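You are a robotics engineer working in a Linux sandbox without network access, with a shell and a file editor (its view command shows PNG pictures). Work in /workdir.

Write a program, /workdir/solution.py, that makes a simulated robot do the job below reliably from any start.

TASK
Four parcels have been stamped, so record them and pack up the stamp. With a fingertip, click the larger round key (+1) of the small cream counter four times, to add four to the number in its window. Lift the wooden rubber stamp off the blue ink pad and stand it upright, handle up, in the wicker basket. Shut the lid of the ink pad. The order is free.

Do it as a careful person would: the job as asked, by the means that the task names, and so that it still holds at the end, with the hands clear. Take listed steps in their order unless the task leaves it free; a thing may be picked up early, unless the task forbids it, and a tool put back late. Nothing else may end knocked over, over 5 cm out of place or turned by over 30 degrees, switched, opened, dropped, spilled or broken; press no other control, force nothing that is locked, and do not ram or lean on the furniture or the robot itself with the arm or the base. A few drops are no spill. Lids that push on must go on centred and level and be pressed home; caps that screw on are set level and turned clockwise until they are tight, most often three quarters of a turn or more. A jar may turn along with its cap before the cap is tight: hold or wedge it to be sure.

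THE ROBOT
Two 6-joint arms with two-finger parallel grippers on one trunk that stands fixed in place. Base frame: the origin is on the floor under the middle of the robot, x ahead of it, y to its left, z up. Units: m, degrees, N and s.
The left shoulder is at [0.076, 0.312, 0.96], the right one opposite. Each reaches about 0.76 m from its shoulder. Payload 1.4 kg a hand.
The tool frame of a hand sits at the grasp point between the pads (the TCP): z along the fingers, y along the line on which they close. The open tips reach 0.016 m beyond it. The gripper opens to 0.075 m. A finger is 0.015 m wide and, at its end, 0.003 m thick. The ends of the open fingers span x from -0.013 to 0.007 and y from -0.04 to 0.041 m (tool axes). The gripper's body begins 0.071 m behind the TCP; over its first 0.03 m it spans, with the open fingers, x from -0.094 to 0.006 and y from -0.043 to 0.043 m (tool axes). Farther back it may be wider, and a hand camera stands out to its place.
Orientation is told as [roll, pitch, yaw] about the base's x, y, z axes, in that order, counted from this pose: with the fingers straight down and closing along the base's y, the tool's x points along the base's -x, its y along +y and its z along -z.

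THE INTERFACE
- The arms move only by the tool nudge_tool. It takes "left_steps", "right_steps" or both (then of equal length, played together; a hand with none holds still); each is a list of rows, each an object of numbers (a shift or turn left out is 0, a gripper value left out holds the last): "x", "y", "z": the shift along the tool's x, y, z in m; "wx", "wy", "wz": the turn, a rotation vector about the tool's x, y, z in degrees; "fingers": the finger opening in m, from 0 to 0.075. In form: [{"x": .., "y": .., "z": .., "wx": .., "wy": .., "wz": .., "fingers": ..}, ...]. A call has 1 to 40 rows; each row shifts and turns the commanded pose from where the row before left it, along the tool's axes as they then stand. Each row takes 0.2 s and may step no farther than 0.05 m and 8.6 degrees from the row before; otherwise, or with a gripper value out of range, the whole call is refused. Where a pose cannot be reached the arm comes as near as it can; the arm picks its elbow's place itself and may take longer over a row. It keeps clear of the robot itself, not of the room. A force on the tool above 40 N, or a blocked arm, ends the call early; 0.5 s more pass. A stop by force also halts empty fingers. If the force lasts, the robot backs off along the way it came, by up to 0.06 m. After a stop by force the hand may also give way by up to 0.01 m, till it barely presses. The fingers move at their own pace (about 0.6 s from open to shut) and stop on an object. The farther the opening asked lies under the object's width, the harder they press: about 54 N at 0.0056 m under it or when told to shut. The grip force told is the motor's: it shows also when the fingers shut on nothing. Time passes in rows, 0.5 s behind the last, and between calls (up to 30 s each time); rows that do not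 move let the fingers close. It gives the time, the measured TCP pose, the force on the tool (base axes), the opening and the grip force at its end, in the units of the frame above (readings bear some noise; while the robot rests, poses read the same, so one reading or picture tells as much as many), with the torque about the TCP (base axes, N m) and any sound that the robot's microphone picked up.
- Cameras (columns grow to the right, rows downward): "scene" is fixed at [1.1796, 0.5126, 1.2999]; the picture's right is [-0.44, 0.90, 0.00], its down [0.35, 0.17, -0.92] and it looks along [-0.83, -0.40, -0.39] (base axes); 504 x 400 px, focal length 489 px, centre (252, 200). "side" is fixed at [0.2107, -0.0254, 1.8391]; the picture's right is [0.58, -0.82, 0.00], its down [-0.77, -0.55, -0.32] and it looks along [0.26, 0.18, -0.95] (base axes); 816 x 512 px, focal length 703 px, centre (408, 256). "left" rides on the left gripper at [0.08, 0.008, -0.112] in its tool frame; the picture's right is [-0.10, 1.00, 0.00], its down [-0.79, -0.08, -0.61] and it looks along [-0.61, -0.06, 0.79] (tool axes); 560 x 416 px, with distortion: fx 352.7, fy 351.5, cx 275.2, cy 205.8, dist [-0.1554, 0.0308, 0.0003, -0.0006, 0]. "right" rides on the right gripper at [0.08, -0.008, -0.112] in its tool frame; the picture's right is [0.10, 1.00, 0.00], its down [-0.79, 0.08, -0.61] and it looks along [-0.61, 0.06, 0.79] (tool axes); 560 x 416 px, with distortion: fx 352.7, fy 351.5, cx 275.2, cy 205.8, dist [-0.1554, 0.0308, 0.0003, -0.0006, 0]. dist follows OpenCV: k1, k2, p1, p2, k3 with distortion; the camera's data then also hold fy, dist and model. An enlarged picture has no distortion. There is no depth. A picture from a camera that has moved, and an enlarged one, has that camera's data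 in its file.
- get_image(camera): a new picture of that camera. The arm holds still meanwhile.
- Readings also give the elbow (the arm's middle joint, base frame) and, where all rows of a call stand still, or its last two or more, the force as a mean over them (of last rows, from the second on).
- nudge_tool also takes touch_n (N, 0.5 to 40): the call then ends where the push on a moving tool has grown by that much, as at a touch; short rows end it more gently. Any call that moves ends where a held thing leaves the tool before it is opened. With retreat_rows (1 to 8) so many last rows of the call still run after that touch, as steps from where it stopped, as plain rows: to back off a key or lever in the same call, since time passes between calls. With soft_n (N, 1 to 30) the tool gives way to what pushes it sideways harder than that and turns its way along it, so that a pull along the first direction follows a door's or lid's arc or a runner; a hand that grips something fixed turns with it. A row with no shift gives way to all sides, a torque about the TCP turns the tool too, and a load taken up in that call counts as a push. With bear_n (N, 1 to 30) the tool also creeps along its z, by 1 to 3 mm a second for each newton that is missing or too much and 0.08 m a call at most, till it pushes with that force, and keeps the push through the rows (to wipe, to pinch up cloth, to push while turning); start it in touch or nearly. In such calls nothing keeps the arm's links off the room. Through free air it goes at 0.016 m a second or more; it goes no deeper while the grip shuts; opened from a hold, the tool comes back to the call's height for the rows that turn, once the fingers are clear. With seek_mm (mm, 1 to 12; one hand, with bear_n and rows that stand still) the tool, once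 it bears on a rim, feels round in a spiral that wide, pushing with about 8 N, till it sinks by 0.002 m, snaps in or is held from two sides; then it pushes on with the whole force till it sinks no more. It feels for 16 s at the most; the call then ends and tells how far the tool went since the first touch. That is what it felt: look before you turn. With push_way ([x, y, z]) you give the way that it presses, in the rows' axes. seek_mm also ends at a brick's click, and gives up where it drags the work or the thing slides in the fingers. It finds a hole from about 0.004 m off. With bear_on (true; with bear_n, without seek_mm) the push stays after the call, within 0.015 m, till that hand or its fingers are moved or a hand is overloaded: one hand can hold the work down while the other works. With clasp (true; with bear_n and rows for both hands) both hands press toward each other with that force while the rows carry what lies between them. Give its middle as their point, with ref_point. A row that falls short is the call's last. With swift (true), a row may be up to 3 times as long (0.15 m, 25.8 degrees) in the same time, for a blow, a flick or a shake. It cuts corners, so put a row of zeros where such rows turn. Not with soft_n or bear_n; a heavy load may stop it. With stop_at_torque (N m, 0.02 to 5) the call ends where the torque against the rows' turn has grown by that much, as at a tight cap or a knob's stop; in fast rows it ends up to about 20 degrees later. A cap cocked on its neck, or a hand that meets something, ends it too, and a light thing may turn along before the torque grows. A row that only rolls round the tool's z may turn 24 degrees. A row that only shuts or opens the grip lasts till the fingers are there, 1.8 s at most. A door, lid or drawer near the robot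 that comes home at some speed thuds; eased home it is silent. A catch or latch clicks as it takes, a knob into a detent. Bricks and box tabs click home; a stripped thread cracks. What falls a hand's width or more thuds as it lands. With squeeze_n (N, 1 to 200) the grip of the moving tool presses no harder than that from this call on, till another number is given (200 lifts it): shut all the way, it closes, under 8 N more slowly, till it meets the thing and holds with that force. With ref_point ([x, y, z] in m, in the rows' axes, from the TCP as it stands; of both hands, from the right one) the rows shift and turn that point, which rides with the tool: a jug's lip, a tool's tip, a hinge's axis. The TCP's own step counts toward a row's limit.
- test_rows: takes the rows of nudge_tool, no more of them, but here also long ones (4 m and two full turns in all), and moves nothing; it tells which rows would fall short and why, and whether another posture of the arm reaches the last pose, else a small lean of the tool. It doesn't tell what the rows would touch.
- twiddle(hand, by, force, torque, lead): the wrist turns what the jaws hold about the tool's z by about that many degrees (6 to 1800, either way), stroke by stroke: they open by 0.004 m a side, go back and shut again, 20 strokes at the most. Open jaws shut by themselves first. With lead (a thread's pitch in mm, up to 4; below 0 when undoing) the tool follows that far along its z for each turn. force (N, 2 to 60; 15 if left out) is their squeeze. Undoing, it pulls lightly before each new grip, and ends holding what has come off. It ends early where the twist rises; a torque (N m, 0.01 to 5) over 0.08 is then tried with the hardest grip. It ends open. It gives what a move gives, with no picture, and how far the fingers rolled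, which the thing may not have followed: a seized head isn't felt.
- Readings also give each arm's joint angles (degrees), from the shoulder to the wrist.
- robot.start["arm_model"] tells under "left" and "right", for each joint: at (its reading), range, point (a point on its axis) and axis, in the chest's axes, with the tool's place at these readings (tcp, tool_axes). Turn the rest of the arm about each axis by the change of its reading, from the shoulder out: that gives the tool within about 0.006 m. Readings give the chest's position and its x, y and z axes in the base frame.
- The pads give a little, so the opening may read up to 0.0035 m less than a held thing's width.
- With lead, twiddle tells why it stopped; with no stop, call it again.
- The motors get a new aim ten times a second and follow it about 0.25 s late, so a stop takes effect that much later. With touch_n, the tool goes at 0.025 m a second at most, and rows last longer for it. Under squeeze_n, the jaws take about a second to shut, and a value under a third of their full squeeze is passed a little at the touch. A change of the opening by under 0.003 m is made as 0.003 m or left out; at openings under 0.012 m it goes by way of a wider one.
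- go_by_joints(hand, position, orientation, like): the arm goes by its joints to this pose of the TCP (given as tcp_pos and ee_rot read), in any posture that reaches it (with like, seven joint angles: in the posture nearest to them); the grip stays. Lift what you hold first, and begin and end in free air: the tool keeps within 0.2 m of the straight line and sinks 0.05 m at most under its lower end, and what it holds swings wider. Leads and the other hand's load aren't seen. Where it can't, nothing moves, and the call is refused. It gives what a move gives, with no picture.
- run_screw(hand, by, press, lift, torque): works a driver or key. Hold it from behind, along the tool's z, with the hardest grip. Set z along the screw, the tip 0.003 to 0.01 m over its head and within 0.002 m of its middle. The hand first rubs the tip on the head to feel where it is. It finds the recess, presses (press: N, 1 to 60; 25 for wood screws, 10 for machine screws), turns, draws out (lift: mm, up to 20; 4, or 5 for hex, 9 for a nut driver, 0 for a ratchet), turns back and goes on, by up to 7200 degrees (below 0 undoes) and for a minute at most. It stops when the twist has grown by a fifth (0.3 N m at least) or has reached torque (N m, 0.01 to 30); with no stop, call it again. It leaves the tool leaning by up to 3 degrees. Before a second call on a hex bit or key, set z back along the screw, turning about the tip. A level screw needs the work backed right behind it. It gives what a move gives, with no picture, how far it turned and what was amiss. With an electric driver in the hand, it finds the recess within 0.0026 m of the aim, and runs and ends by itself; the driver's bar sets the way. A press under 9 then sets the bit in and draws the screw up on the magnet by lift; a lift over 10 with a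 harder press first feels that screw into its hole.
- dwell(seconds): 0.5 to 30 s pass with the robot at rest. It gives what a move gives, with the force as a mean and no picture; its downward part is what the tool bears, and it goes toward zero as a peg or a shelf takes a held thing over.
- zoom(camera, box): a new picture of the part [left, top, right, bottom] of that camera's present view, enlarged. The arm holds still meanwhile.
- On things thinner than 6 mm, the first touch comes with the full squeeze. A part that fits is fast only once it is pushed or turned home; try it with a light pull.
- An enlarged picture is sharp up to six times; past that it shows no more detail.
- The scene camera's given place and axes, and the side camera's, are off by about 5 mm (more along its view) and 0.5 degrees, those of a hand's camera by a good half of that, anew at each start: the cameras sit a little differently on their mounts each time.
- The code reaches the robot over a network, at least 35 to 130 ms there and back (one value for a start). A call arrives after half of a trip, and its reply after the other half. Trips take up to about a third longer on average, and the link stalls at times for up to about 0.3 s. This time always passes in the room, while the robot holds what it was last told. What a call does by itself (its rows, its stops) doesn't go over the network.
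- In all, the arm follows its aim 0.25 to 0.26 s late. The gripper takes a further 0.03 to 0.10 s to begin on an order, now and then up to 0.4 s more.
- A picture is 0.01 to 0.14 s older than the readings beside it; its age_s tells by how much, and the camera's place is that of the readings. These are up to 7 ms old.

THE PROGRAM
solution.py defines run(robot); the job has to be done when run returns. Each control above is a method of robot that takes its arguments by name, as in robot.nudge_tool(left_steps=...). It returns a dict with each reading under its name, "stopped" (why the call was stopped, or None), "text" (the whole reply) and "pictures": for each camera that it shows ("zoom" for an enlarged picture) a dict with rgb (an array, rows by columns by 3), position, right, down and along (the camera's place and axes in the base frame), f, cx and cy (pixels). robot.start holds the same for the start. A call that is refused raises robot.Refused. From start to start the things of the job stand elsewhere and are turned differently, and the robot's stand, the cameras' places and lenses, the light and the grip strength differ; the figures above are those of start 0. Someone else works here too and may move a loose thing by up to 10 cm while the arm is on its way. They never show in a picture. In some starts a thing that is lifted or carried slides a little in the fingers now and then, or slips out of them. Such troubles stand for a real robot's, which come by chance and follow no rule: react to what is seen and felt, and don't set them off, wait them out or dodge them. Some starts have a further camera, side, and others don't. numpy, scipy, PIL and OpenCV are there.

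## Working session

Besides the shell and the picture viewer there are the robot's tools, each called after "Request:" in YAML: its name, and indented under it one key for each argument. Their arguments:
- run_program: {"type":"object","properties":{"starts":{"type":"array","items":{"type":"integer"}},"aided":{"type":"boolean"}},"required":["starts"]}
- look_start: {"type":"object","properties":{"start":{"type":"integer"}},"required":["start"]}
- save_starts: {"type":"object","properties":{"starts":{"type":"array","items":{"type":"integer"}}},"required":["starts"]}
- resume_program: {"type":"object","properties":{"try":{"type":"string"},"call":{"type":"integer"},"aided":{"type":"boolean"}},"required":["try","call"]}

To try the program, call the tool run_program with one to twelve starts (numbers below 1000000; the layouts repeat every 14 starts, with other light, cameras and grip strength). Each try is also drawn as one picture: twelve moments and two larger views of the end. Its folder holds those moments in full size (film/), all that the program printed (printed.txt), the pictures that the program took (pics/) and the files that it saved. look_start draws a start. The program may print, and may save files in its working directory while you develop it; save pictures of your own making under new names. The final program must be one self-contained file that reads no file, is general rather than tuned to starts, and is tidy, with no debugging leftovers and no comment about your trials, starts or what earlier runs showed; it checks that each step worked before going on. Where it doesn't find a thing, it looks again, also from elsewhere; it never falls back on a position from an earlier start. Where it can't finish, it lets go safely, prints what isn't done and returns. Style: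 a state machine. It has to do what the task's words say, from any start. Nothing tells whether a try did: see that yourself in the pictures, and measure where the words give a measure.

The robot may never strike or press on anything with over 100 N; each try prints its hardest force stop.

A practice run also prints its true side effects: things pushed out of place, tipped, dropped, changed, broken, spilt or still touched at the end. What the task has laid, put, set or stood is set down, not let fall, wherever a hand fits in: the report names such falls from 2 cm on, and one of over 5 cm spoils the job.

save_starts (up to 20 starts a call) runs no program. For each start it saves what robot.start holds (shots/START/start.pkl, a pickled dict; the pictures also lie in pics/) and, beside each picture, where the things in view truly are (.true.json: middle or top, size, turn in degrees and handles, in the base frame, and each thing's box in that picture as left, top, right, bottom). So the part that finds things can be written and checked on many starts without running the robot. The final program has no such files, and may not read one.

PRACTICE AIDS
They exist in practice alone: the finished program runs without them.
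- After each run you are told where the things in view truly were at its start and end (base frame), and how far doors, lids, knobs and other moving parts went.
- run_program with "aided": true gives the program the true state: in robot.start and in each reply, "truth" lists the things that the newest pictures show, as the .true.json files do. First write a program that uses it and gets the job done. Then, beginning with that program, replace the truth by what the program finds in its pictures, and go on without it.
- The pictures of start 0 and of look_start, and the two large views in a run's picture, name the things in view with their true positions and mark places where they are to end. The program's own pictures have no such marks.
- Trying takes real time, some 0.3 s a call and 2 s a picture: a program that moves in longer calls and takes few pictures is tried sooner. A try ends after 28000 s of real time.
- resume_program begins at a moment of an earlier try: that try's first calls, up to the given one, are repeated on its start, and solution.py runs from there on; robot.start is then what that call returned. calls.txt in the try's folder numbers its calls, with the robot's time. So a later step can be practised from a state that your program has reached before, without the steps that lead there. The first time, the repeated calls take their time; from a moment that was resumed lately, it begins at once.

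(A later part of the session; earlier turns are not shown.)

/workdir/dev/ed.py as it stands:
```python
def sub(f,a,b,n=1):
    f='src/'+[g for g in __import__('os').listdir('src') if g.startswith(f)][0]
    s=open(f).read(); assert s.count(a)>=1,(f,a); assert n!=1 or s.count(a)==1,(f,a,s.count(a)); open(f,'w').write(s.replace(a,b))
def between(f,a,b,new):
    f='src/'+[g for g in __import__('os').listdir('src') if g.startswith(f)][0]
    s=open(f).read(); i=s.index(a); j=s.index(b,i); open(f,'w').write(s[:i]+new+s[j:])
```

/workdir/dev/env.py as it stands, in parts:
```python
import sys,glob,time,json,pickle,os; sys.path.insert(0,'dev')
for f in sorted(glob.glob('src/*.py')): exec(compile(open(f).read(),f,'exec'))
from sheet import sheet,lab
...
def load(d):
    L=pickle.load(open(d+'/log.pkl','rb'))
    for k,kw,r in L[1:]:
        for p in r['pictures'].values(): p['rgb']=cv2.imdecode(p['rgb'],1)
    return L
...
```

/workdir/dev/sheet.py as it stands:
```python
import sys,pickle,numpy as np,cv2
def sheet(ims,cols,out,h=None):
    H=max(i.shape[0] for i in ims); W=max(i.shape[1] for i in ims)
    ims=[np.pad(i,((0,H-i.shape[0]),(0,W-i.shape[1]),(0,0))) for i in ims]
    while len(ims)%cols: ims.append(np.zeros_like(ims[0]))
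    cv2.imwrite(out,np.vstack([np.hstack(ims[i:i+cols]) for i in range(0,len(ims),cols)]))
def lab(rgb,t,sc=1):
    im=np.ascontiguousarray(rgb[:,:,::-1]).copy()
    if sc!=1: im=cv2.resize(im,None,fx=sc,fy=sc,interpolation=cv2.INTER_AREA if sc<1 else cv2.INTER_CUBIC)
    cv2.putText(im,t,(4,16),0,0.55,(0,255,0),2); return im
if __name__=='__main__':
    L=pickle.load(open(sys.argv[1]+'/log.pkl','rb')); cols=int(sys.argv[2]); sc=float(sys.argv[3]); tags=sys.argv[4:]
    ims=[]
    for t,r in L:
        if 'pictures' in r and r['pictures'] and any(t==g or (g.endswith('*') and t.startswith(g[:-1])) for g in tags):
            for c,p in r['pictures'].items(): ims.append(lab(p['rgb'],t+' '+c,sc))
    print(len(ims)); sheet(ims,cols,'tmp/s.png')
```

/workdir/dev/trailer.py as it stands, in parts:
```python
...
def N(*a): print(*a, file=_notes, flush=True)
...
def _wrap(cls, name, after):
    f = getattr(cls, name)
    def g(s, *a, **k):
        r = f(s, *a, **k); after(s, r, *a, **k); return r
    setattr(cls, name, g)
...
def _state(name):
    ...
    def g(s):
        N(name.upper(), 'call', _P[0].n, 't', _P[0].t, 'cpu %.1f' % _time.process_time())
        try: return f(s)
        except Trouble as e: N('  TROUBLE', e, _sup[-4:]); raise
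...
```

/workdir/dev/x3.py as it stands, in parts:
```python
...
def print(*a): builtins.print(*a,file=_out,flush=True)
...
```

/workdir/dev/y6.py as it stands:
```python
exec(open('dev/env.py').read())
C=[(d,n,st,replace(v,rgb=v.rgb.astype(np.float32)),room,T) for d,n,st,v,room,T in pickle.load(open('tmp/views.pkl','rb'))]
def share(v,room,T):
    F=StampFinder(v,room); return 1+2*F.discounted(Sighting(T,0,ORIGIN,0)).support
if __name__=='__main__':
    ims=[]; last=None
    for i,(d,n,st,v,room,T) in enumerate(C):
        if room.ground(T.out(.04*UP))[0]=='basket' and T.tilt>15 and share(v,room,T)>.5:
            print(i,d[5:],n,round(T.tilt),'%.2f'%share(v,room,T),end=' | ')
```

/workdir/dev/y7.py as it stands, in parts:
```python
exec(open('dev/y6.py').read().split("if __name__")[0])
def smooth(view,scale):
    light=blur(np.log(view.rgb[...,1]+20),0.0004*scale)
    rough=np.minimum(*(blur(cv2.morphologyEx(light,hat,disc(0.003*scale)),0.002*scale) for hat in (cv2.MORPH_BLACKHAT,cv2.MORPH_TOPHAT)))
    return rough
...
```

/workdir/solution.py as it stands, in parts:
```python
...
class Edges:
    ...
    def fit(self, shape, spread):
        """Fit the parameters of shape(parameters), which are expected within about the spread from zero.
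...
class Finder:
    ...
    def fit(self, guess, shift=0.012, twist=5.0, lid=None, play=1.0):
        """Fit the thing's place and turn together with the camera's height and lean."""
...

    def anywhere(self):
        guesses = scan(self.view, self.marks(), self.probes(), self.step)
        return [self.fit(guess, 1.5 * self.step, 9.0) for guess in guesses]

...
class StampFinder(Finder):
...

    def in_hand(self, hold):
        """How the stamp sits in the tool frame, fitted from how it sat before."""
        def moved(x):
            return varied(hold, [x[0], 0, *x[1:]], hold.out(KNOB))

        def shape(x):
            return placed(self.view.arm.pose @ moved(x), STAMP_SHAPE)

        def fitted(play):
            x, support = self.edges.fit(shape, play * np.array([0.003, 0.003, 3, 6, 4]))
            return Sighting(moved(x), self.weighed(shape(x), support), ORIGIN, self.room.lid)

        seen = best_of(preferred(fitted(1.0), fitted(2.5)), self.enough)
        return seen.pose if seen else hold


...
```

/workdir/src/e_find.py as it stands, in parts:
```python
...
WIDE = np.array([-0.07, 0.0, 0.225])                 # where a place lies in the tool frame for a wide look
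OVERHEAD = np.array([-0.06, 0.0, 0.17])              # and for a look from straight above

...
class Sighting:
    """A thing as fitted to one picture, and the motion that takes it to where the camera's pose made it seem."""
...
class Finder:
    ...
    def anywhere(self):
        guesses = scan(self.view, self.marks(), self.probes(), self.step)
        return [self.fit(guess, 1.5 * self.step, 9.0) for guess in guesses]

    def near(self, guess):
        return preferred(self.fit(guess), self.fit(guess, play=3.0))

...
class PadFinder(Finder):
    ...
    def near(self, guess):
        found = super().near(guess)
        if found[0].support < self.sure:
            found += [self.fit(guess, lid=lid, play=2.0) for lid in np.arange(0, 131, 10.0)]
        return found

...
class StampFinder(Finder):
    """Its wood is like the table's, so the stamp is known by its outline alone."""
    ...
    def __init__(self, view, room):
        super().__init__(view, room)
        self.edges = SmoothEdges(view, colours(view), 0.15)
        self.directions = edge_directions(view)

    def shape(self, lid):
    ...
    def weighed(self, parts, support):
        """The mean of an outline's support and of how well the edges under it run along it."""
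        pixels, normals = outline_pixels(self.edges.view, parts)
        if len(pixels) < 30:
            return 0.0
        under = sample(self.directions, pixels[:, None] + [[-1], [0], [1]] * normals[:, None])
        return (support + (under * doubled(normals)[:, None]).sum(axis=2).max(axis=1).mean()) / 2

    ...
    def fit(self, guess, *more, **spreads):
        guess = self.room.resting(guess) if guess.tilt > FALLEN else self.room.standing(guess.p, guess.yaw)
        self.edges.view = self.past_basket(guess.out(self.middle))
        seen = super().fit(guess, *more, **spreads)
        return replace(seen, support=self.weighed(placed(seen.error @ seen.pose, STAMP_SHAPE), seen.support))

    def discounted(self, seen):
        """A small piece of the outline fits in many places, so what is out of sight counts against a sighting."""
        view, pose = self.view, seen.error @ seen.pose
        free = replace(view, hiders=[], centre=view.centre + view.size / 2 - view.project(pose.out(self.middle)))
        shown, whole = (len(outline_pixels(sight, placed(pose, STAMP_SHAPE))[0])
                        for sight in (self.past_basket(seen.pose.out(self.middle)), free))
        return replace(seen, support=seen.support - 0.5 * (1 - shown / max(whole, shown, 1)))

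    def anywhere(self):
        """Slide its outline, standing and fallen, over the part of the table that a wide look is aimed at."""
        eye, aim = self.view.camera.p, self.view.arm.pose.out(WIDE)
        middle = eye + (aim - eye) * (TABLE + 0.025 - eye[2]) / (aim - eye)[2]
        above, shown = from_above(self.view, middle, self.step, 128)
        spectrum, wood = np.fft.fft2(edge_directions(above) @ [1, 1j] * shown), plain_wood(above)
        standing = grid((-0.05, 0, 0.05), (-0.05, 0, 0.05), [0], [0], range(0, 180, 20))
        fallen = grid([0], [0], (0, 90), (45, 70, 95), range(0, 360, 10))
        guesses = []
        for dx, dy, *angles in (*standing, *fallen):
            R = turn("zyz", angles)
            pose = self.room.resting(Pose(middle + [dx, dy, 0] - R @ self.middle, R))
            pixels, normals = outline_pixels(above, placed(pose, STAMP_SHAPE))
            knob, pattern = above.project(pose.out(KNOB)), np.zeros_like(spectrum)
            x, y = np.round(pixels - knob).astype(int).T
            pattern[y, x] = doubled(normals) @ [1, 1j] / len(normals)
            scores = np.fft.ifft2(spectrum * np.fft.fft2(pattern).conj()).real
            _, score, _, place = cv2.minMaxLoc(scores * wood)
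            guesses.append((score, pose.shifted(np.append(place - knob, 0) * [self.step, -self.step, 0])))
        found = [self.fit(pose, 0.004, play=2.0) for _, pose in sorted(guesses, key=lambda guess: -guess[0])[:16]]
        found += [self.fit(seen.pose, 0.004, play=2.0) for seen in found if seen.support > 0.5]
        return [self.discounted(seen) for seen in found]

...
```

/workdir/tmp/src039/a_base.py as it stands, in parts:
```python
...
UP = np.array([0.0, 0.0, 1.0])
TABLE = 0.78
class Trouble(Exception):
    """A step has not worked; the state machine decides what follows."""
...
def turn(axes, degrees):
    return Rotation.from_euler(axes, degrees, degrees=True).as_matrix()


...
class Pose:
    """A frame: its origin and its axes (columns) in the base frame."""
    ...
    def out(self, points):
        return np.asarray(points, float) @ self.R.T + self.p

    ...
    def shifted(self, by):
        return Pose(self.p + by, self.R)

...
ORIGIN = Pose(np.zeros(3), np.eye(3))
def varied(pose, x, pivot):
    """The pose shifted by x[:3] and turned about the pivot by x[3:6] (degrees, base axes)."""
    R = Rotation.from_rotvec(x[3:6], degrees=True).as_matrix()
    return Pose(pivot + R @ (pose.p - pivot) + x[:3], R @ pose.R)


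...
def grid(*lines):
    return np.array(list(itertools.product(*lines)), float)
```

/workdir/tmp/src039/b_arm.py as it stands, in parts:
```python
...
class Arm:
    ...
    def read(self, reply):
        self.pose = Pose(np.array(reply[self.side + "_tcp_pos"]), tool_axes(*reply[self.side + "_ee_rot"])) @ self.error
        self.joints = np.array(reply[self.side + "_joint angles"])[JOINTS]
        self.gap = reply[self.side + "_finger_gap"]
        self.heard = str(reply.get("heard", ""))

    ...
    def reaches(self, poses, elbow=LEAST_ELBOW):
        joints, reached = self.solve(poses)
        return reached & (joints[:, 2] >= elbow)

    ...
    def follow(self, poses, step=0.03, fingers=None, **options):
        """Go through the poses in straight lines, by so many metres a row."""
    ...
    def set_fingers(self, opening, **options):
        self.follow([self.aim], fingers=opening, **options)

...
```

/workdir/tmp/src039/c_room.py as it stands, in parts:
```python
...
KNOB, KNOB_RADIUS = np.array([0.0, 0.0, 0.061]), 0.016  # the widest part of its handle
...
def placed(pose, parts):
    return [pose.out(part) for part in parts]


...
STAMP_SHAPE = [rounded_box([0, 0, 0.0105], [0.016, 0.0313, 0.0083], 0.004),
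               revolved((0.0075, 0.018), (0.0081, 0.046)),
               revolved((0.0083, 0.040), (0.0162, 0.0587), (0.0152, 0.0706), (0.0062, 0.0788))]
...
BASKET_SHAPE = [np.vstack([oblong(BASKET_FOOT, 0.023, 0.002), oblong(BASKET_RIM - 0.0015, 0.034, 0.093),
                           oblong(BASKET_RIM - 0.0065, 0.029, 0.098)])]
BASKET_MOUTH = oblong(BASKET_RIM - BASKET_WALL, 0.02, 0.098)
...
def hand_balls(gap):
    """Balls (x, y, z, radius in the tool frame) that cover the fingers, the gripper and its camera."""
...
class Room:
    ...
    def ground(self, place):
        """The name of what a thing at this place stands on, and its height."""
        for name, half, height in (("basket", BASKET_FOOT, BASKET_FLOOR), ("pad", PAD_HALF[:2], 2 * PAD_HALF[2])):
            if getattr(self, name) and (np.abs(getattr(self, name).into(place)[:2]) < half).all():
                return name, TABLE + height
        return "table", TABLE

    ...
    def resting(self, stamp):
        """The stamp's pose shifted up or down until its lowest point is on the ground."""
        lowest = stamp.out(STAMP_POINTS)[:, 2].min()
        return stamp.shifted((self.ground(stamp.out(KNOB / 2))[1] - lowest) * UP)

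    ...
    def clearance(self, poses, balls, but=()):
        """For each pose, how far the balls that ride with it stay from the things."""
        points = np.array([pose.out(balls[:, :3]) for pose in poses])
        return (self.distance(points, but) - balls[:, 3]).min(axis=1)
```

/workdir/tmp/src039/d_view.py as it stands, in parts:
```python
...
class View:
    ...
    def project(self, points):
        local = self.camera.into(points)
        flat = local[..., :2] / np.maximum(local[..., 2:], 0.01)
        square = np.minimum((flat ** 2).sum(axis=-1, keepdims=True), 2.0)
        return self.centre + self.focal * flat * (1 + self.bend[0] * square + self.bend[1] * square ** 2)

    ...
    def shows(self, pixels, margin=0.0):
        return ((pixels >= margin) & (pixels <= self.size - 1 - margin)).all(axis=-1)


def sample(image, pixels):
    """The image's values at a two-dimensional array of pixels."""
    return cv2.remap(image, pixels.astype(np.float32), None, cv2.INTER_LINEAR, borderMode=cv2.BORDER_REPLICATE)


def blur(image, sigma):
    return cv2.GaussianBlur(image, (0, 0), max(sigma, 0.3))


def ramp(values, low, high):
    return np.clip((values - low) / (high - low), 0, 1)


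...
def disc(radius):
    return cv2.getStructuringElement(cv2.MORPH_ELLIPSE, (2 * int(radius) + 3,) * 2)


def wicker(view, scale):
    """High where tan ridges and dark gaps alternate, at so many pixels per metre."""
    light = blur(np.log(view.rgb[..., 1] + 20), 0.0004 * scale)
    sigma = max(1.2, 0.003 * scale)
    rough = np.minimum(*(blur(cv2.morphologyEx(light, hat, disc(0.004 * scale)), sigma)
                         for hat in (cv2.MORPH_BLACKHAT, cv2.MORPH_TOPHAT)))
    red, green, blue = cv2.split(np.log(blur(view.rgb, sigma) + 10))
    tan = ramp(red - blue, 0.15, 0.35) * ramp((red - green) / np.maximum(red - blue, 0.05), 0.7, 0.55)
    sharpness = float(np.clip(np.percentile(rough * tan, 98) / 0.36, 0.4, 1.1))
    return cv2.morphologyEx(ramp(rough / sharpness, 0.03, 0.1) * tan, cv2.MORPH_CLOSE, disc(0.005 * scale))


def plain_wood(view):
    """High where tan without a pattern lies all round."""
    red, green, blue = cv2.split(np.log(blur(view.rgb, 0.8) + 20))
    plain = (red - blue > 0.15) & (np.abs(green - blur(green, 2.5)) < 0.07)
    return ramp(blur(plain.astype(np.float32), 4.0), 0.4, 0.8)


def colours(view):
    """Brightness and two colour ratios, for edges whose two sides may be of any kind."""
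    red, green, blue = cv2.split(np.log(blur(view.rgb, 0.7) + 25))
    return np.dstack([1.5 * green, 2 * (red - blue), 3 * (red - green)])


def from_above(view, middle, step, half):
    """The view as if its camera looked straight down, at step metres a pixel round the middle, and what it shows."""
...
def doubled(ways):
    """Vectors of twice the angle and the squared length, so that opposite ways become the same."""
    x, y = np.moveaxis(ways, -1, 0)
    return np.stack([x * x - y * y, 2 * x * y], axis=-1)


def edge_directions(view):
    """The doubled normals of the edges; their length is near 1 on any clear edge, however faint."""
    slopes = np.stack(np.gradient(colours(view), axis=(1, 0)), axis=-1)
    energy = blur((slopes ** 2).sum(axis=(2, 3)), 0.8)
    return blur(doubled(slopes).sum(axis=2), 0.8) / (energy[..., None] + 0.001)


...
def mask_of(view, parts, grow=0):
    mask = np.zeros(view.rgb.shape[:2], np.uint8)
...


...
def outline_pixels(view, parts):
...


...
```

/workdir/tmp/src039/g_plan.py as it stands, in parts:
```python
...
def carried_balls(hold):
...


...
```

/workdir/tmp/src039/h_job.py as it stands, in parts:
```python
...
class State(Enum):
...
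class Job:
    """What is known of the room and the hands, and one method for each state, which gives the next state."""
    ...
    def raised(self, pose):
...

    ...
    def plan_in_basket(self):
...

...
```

View /workdir/tmp/s.png

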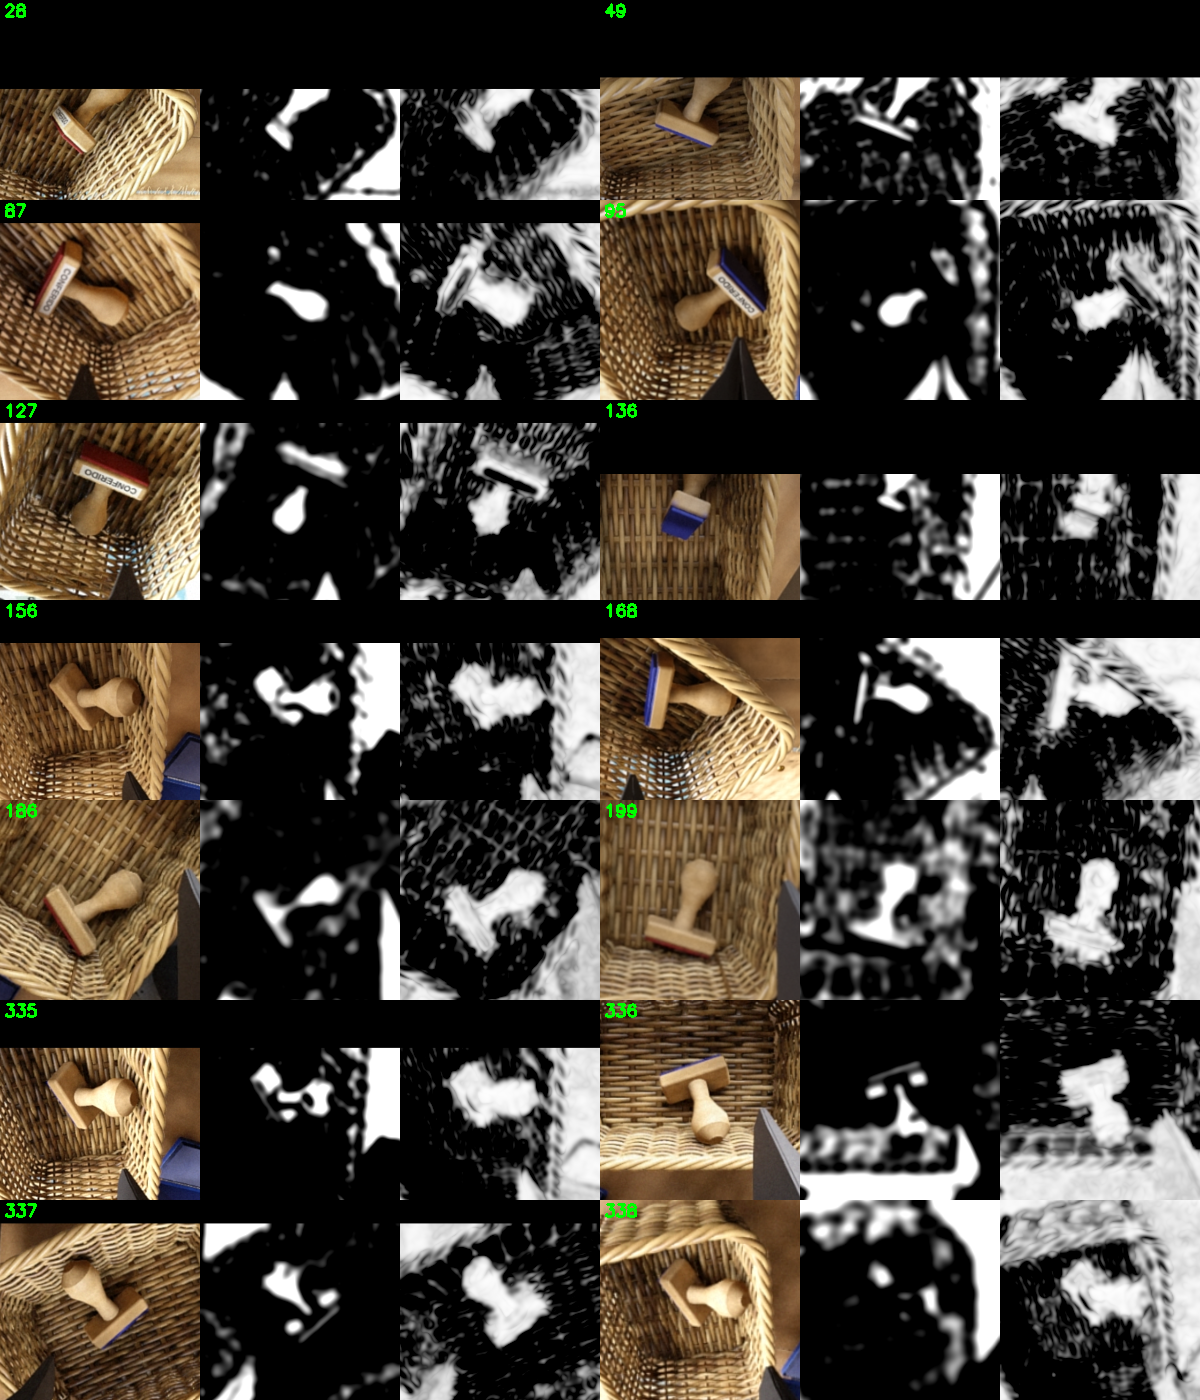

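```bash
cd /workdir && rm -rf tmp/src041 && cp -r src tmp/src041 && cat > tmp/e.py <<'E'
exec(open('dev/ed.py').read())
between('d','def wicker(view, scale):','def colours(view):','''def roughness(view, scale, width, sigma):
    """High where ridges and gaps of up to that width alternate, at so many pixels per metre."""
    light = blur(np.log(view.rgb[..., 1] + 20), 0.0004 * scale)
    return np.minimum(*(blur(cv2.morphologyEx(light, hat, disc(width / 2 * scale)), sigma)
                        for hat in (cv2.MORPH_BLACKHAT, cv2.MORPH_TOPHAT)))


def wicker(view, scale):
    """High where it is tan and rough."""
    sigma = max(1.2, 0.003 * scale)
    rough = roughness(view, scale, 0.008, sigma)
    red, green, blue = cv2.split(np.log(blur(view.rgb, sigma) + 10))
    tan = ramp(red - blue, 0.15, 0.35) * ramp((red - green) / np.maximum(red - blue, 0.05), 0.7, 0.55)
    sharpness = float(np.clip(np.percentile(rough * tan, 98) / 0.36, 0.4, 1.1))
    return cv2.morphologyEx(ramp(rough / sharpness, 0.03, 0.1) * tan, cv2.MORPH_CLOSE, disc(0.005 * scale))


def smoothness(view, basket):
    """0 where it is as rough as inside the basket and 1 where it is smooth."""
    scale = view.scale(basket.p)
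    rough = roughness(view, scale, 0.006, 0.002 * scale)
    inside = mask_of(view, [basket.out(BASKET_MOUTH)]) & ~mask_of(view, view.hiders)
    return 1 - ramp(rough, 0, max(np.median(rough[inside]), 0.02) if inside.any() else 0.08)


def brownness(view):
    red, _, blue = cv2.split(np.log(blur(view.rgb, 0.8) + 20))
    return (red - blue > 0.15).astype(np.float32)


''')
sub('e','''        self.directions = edge_directions(view)
''','''        self.directions, self.smooth = edge_directions(view), smoothness(view, room.basket)
''')
sub('e','''        return replace(seen, support=self.weighed(placed(seen.error @ seen.pose, STAMP_SHAPE), seen.support))
''','''        parts = placed(seen.error @ seen.pose, STAMP_SHAPE)
        return replace(seen, support=self.weighed(parts, seen.support) + BONUS * self.against_wicker(parts))

    def against_wicker(self, parts):
        """By how much an outline in the basket is smoother inside than round it."""
        view = self.edges.view
        pixels, normals = outline_pixels(view, parts)
        if not view.openings or len(pixels) == 0:
            return 0.0
        across = view.scale(parts[0][0]) * np.array([[-0.004], [0.007]]) * normals[:, None]
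        return np.subtract(*sample(self.smooth, pixels[:, None] + across).mean(axis=0))
''')
sub('e','''        spectrum, wood = np.fft.fft2(edge_directions(above) @ [1, 1j] * shown), plain_wood(above)
''','''        smooth = smoothness(above, self.room.basket)
        wood = ramp(blur(smooth * brownness(above), 4.0), 0.3, 0.65)
        slopes = np.dstack(np.gradient(blur(smooth, 3.0), axis=(1, 0)))
        spectra = np.fft.fft2([edge_directions(above) @ [1, 1j] * shown, SLOPE * slopes @ [1, 1j] * shown])
''')
sub('e','''            knob, pattern = above.project(pose.out(KNOB)), np.zeros_like(spectrum)
''','''            knob, patterns = above.project(pose.out(KNOB)), np.zeros_like(spectra)
''')
sub('e','''            pattern[y, x] = doubled(normals) @ [1, 1j] / len(normals)
            scores = np.fft.ifft2(spectrum * np.fft.fft2(pattern).conj()).real
''','''            patterns[:, y, x] = np.array([doubled(normals), -normals]) @ [1, 1j] / len(normals)
            scores = np.fft.ifft2((spectra * np.fft.fft2(patterns).conj()).sum(axis=0)).real
''')
sub('e','OVERHEAD = ','BONUS, SLOPE = 0.2, 6.0\nOVERHEAD = ')
E
python3 tmp/e.py; cat > dev/y8.py <<'E'
# python3 dev/y8.py SRCDIR basket|rest OUT [name=value..] : search without a guess in the logged views
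import sys
e=open('dev/env.py').read().replace("'src/*.py'",repr(sys.argv[1]+'/*.py')); exec(e)
exec(open('dev/y6.py').read().split("if __name__")[0].split('\n',1)[1])
for a in sys.argv[4:]: exec(a)
def kind(s,T): return 0 if np.linalg.norm(s.pose.out(KNOB)-T.out(KNOB))<.04 and s.pose.R[:,2]@T.R[:,2]>.9 else 1 if np.linalg.norm((s.pose.out(KNOB/2)-T.out(KNOB/2))[:2])<.055 else 2
def do(i):
    d,n,st,v,room,T=C[i]; F=StampFinder(v,room); t=time.process_time(); found=F.anywhere()
    b=[max([s.support for s in found if kind(s,T)==k],default=0) for k in range(3)]
    v0=Sighting(T,0,ORIGIN,0)
    return i,T.tilt,1+2*F.discounted(v0).support,b,F.near(T)[0].support,time.process_time()-t
if __name__=='__main__':
    inb=lambda c:c[4].ground(c[5].out(.04*UP))[0]=='basket'
    I=[i for i,c in enumerate(C) if inb(c)==(sys.argv[2]=='basket')]
    with Pool(2) as p: R=p.map(do,I,1)
    pickle.dump(R,open('tmp/'+sys.argv[3]+'.pkl','wb'))
    for name,Q in (('fallen seen',[r for r in R if r[1]>15 and r[2]>.75]),('standing seen',[r for r in R if r[1]<=15 and r[2]>.75]),('hidden',[r for r in R if r[2]<=.75])):
        res=[int(np.argmax(r[3])) if max(r[3])>.62 else 3 for r in Q]
        print(name,len(Q),'true/wrong/phantom/none',[res.count(k) for k in range(4)],[(r[0],'%.0f/%.0f/%.0f n%.0f'%(*(100*np.array(r[3])),100*r[4])) for r,k in zip(Q,res) if k in((1,2) if name=='hidden' else (1,2,3))][:14])
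    print('cpu %.1f'%np.mean([r[5] for r in R]))
E
export OMP_NUM_THREADS=1 OPENBLAS_NUM_THREADS=1; timeout 280 python3 dev/y8.py tmp/src041 basket b0; timeout 290 python3 dev/y8.py src basket b1
```

```text
fallen seen 19 true/wrong/phantom/none [10, 0, 0, 9] [(136, '0/0/42 n67'), (156, '50/58/-50 n69'), (335, '0/0/46 n74'), (336, '0/53/40 n60'), (337, '0/62/25 n69'), (338, '0/0/38 n58'), (339, '0/-42/38 n64'), (340, '48/55/38 n52'), (343, '0/0/5 n66')]
standing seen 15 true/wrong/phantom/none [13, 0, 0, 2] [(175, '0/46/29 n65'), (202, '61/32/-45 n77')]
hidden 91 true/wrong/phantom/none [1, 0, 2, 88] [(30, '0/0/62 n0'), (44, '0/0/68 n0')]
cpu 3.0
fallen seen 19 true/wrong/phantom/none [16, 2, 0, 1] [(136, '0/64/8 n78'), (336, '74/77/0 n74'), (343, '0/0/36 n80')]
standing seen 15 true/wrong/phantom/none [15, 0, 0, 0] []
hidden 91 true/wrong/phantom/none [9, 2, 2, 78] [(30, '0/0/62 n0'), (44, '0/0/68 n15'), (137, '0/64/0 n83'), (138, '0/65/21 n111')]
cpu 4.2
```

```bash
cd /workdir; cat > dev/fall2_mode.py <<'E'

# ---- dev: my own low drop in the basket, tilted so that it tips; only the stamp is dealt with
_rng = np.random.default_rng(); _DROPS = [1]
_set = Job.set_stamp
def _drop(s):
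    if not _DROPS[0]: return _set(s)
    _DROPS[0] -= 1; arm = s.arm; down = s.plan_in_basket(); knob = down.out(s.hold.out(KNOB))
    for _ in range(300):
        a = _rng.uniform(0, 2 * np.pi); t = _rng.uniform(25, 40)
        pose = varied(down, [*_rng.uniform(-.02, .02, 2), _rng.uniform(.035, .06), t * np.cos(a), t * np.sin(a), 0], knob)
        path = [pose.shifted(.05 * UP), pose]
        if arm.reaches(path + [pose.shifted(.09 * UP)], 25).all() and s.room.clearance(path, hand_balls(.05)).min() > .01 and s.room.clearance(path, carried_balls(s.hold)).min() > .008: break
    arm.follow([s.raised(down), pose.shifted(.09 * UP)] + path, step=.02)
    arm.set_fingers(.05); arm.set_fingers(0.0); N('   SLIP at', arm.pose.p * 1000)
    raise Trouble('own drop')
Job.set_stamp = _drop
Job.check_lid = Job.find_counter = lambda s: State.PARK
_wrap(Job, 'grip_stamp', lambda s, r: N('   after_grip', r.name, 'psi %.0f' % np.degrees(np.arctan2(-s.hold.R[0, 2], -s.hold.R[2, 2]))))
_pd = Job.put_down
def _put(s, down): N('   put_down lean %.0f tool tilt %.0f yaw %.0f' % ((down @ s.hold).tilt, 180 - down.tilt, down.yaw)); _pd(s, down)
Job.put_down = _put
E
export OMP_NUM_THREADS=1 OPENBLAS_NUM_THREADS=1; (python3 dev/y8.py tmp/src041 rest r0; python3 dev/y8.py src rest r1) > tmp/y8.txt 2>&1; cat tmp/y8.txt
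```

```text
Still running in the background as job /tmp/bash_jobs.1000/165a09db07b9 (pid 11863).
```

```bash
cd /workdir && cat tmp/y8.txt
```

```text
fallen seen 104 true/wrong/phantom/none [62, 11, 0, 31] [(106, '0/40/32 n47'), (114, '0/0/51 n71'), (236, '23/50/33 n84'), (241, '27/41/32 n86'), (264, '0/0/47 n84'), (268, '0/0/37 n85'), (273, '54/50/30 n65'), (274, '0/53/44 n74'), (275, '32/27/54 n73'), (276, '0/50/45 n76'), (278, '0/56/45 n76'), (280, '0/54/45 n75'), (281, '62/42/31 n73'), (282, '0/51/45 n74')]
standing seen 56 true/wrong/phantom/none [53, 0, 0, 3] [(217, '31/56/24 n88'), (224, '0/0/42 n79'), (331, '0/0/46 n78')]
hidden 67 true/wrong/phantom/none [0, 0, 0, 67] []
cpu 3.8
fallen seen 104 true/wrong/phantom/none [54, 9, 0, 41] [(66, '62/35/34 n83'), (106, '0/49/23 n47'), (114, '0/0/47 n71'), (179, '43/42/21 n85'), (209, '0/42/54 n72'), (231, '0/9/48 n78'), (234, '44/30/24 n75'), (236, '23/41/34 n84'), (241, '22/34/42 n86'), (243, '23/34/43 n87'), (245, '25/42/38 n86'), (247, '21/37/32 n86'), (264, '0/0/47 n84'), (268, '0/0/41 n85')]
standing seen 56 true/wrong/phantom/none [52, 0, 0, 4] [(217, '22/55/9 n88'), (220, '12/54/23 n90'), (224, '0/34/37 n79'), (331, '0/0/46 n78')]
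hidden 67 true/wrong/phantom/none [0, 0, 0, 67] []
cpu 4.3
```

```bash
cd /workdir && cat > dev/y9.py <<'E'
exec(open('dev/y6.py').read().split("if __name__")[0])
from scipy import fft
def plain_wood(view):
    red, green, blue = cv2.split(np.log(blur(view.rgb, 0.8) + 20))
    plain = (red - blue > 0.15) & (np.abs(green - blur(green, 2.5)) < 0.07)
    return ramp(blur(plain.astype(np.float32), 4.0), 0.4, 0.8)
def do(i):
    d,n,st,v,room,T=C[i]; F=StampFinder(v,room)
    if 1+2*F.discounted(Sighting(T,0,ORIGIN,0)).support<.75: return None
    s=F.near(T)[0]
    if s.support<.62: return None
    A=s.error@s.pose; marks=[KNOB,[0,0,.01]]; tp=v.project(A.out(marks)); sc=v.scale(T.p)
    eye, aim = v.camera.p, v.arm.pose.out(WIDE)
    middle = eye + (aim - eye) * (TABLE + 0.025 - eye[2]) / (aim - eye)[2]
    above, shown = from_above(v, middle, F.step, 128)
    smooth=smoothness(above,room.basket); mouth=mask_of(above,[room.basket.out(BASKET_MOUTH)]); body=mask_of(above,placed(room.basket,BASKET_SHAPE),3)
    old=plain_wood(above); new=ramp(blur(smooth*brownness(above),4.),.3,.65); brown=ramp(blur(brownness(above),4.),.4,.8)
    slopes=np.dstack(np.gradient(blur(smooth,3.),axis=(1,0)))
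    S=fft.fft2(np.array([edge_directions(above)@[1,1j]*shown,slopes@[1,1j]*shown*mouth],np.complex64))
    standing = grid((-0.05, 0, 0.05), (-0.05, 0, 0.05), [0], [0], range(0, 180, 20))
    fallen = grid([0], [0], (0, 90), (45, 70, 95), range(0, 360, 10)); out={}
    for dx, dy, *angles in (*standing, *fallen):
        R = turn("zyz", angles); pose = room.resting(Pose(middle + [dx, dy, 0] - R @ F.middle, R))
        pixels, normals = outline_pixels(above, placed(pose, STAMP_SHAPE))
        knob, P = above.project(pose.out(KNOB)), np.zeros_like(S)
        x, y = np.round(pixels - knob).astype(int).T
        P[:, y, x] = np.array([doubled(normals), -normals]) @ [1, 1j] / len(normals)
        e,g=fft.ifft2(S*fft.fft2(P).conj()).real
        for name,m in dict(old=e*old,new=e*new,brown=e*brown,new6=(e+6*g)*new,new3=(e+3*g)*new,mix6=(e+6*g)*np.where(mouth,new,old),max6=(e+6*g)*np.maximum(new,old),rim6=(e+6*g)*new*(mouth|~body)).items():
            _,score,_,place=cv2.minMaxLoc(m); q=pose.shifted(np.append(place-knob,0)*[F.step,-F.step,0])
            miss=np.linalg.norm(v.project(q.out(marks))-tp,axis=1).max()/sc
            out.setdefault(name,[]).append((score,*place,miss<.012 and q.R[:,2]@A.R[:,2]>.88,miss<.025,q.tilt))
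    inside=above.shows(above.project(A.out(KNOB)),10)
    return i,room.ground(T.out(.04*UP))[0],T.tilt,inside,{k:np.array(sorted(x,reverse=True)) for k,x in out.items()}
if __name__=='__main__':
    with Pool(2) as p: R=[r for r in p.map(do,range(len(C)),2) if r]
    pickle.dump(R,open('tmp/y9.pkl','wb'))
E
cat > dev/y10.py <<'E'
import pickle,numpy as np
R=pickle.load(open('tmp/y9.pkl','rb')); print('outside the scan',[r[0] for r in R if not r[3]]); R=[r for r in R if r[3]]
def pick(G,K,per):
    out=[]
    for g in G:
        if sum(np.hypot(*(g[1:3]-o[1:3]))<12 for o in out)<per: out.append(g)
        if len(out)==K: break
    return np.array(out)
for name in R[0][4]:
    row=[]
    for K,per in ((16,99),(16,6),(16,3),(24,6),(32,8),(300,999)):
        row.append('/'.join(str(sum(pick(r[4][name],K,per)[:,3].any() for r in R if f(r))) for f in (lambda r:r[1]=='basket',lambda r:r[1]!='basket' and r[2]>15,lambda r:r[1]!='basket' and r[2]<=15)))
    print('%6s'%name,*row)
print(sum(r[1]=='basket' for r in R),sum(r[1]!='basket' and r[2]>15 for r in R),sum(r[1]!='basket' and r[2]<=15 for r in R))
E
export OMP_NUM_THREADS=1 OPENBLAS_NUM_THREADS=1; python3 dev/y9.py && python3 dev/y10.py
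```

```text
outside the scan [114, 224, 331, 343]
   old 25/78/54 25/80/54 25/75/53 26/82/54 26/83/54 30/93/54
   new 31/77/54 31/77/54 28/74/53 31/80/54 31/81/54 32/93/54
 brown 29/78/53 29/78/53 27/74/53 31/78/53 31/80/54 31/93/54
  new6 32/77/54 32/77/54 32/74/53 32/80/54 32/81/54 33/93/54
  new3 31/77/54 31/77/54 31/74/53 31/80/54 31/81/54 32/93/54
  mix6 32/77/54 32/79/54 32/74/53 32/82/54 33/83/54 33/93/54
  max6 32/77/54 32/77/54 32/74/53 32/80/54 32/81/54 33/93/54
  rim6 32/77/54 32/77/54 32/74/53 32/80/54 33/81/54 33/93/54
33 101 54
```

```bash
cd /workdir && cat > tmp/e.py <<'E'
exec(open('dev/ed.py').read())
sub('e','BONUS, SLOPE = 0.2, 6.0\n','')
sub('e','BONUS * self','0.2 * self')
between('e','    def anywhere(self):\n        """Slide its outline','    def in_hand(','''    def guesses(self):
        """Slide its outline, standing and fallen, over the part of the table that a wide look is aimed at."""
        eye, aim = self.view.camera.p, self.view.arm.pose.out(WIDE)
        middle = eye + (aim - eye) * (TABLE + 0.025 - eye[2]) / (aim - eye)[2]
        above, shown = from_above(self.view, middle, self.step, 128)
        smooth, mouth = smoothness(above, self.room.basket), mask_of(above, [self.room.basket.out(BASKET_MOUTH)])
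        wood = ramp(blur(smooth * brownness(above), 4.0), 0.3, 0.65)
        slopes = 6 * mouth[..., None] * np.dstack(np.gradient(blur(smooth, 3.0), axis=(1, 0)))
        spectra = np.fft.fft2(np.array([edge_directions(above), slopes]) @ [1, 1j] * shown)
        standing = grid((-0.05, 0, 0.05), (-0.05, 0, 0.05), [0], [0], range(0, 180, 20))
        fallen = grid([0], [0], (0, 90), (45, 70, 95), range(0, 360, 10))
        for dx, dy, *angles in (*standing, *fallen):
            R = turn("zyz", angles)
            pose = self.room.resting(Pose(middle + [dx, dy, 0] - R @ self.middle, R))
            pixels, normals = outline_pixels(above, placed(pose, STAMP_SHAPE))
            knob, patterns = above.project(pose.out(KNOB)), np.zeros_like(spectra)
            x, y = np.round(pixels - knob).astype(int).T
            patterns[:, y, x] = np.array([doubled(normals), -normals]) @ [1, 1j] / len(normals)
            scores = np.fft.ifft2((spectra * np.fft.fft2(patterns).conj()).sum(axis=0)).real
            _, score, _, place = cv2.minMaxLoc(scores * wood)
            yield score, pose.shifted(np.append(place - knob, 0) * [self.step, -self.step, 0])

    def anywhere(self):
        best = sorted(self.guesses(), key=lambda guess: -guess[0])[:20]
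        found = [self.fit(pose, 0.004, play=2.0) for _, pose in best]
        found += [self.fit(seen.pose, 0.004, play=2.0) for seen in found if seen.support > 0.5]
        return [self.discounted(seen) for seen in found]

''')
E
python3 tmp/e.py; cat src/*.py > solution.py; python3 dev/lint.py | grep -v "unused arg"; cat src/*.py dev/trailer.py dev/fall2_mode.py > solution.py
```

```text
unused def run
1691 lines
```

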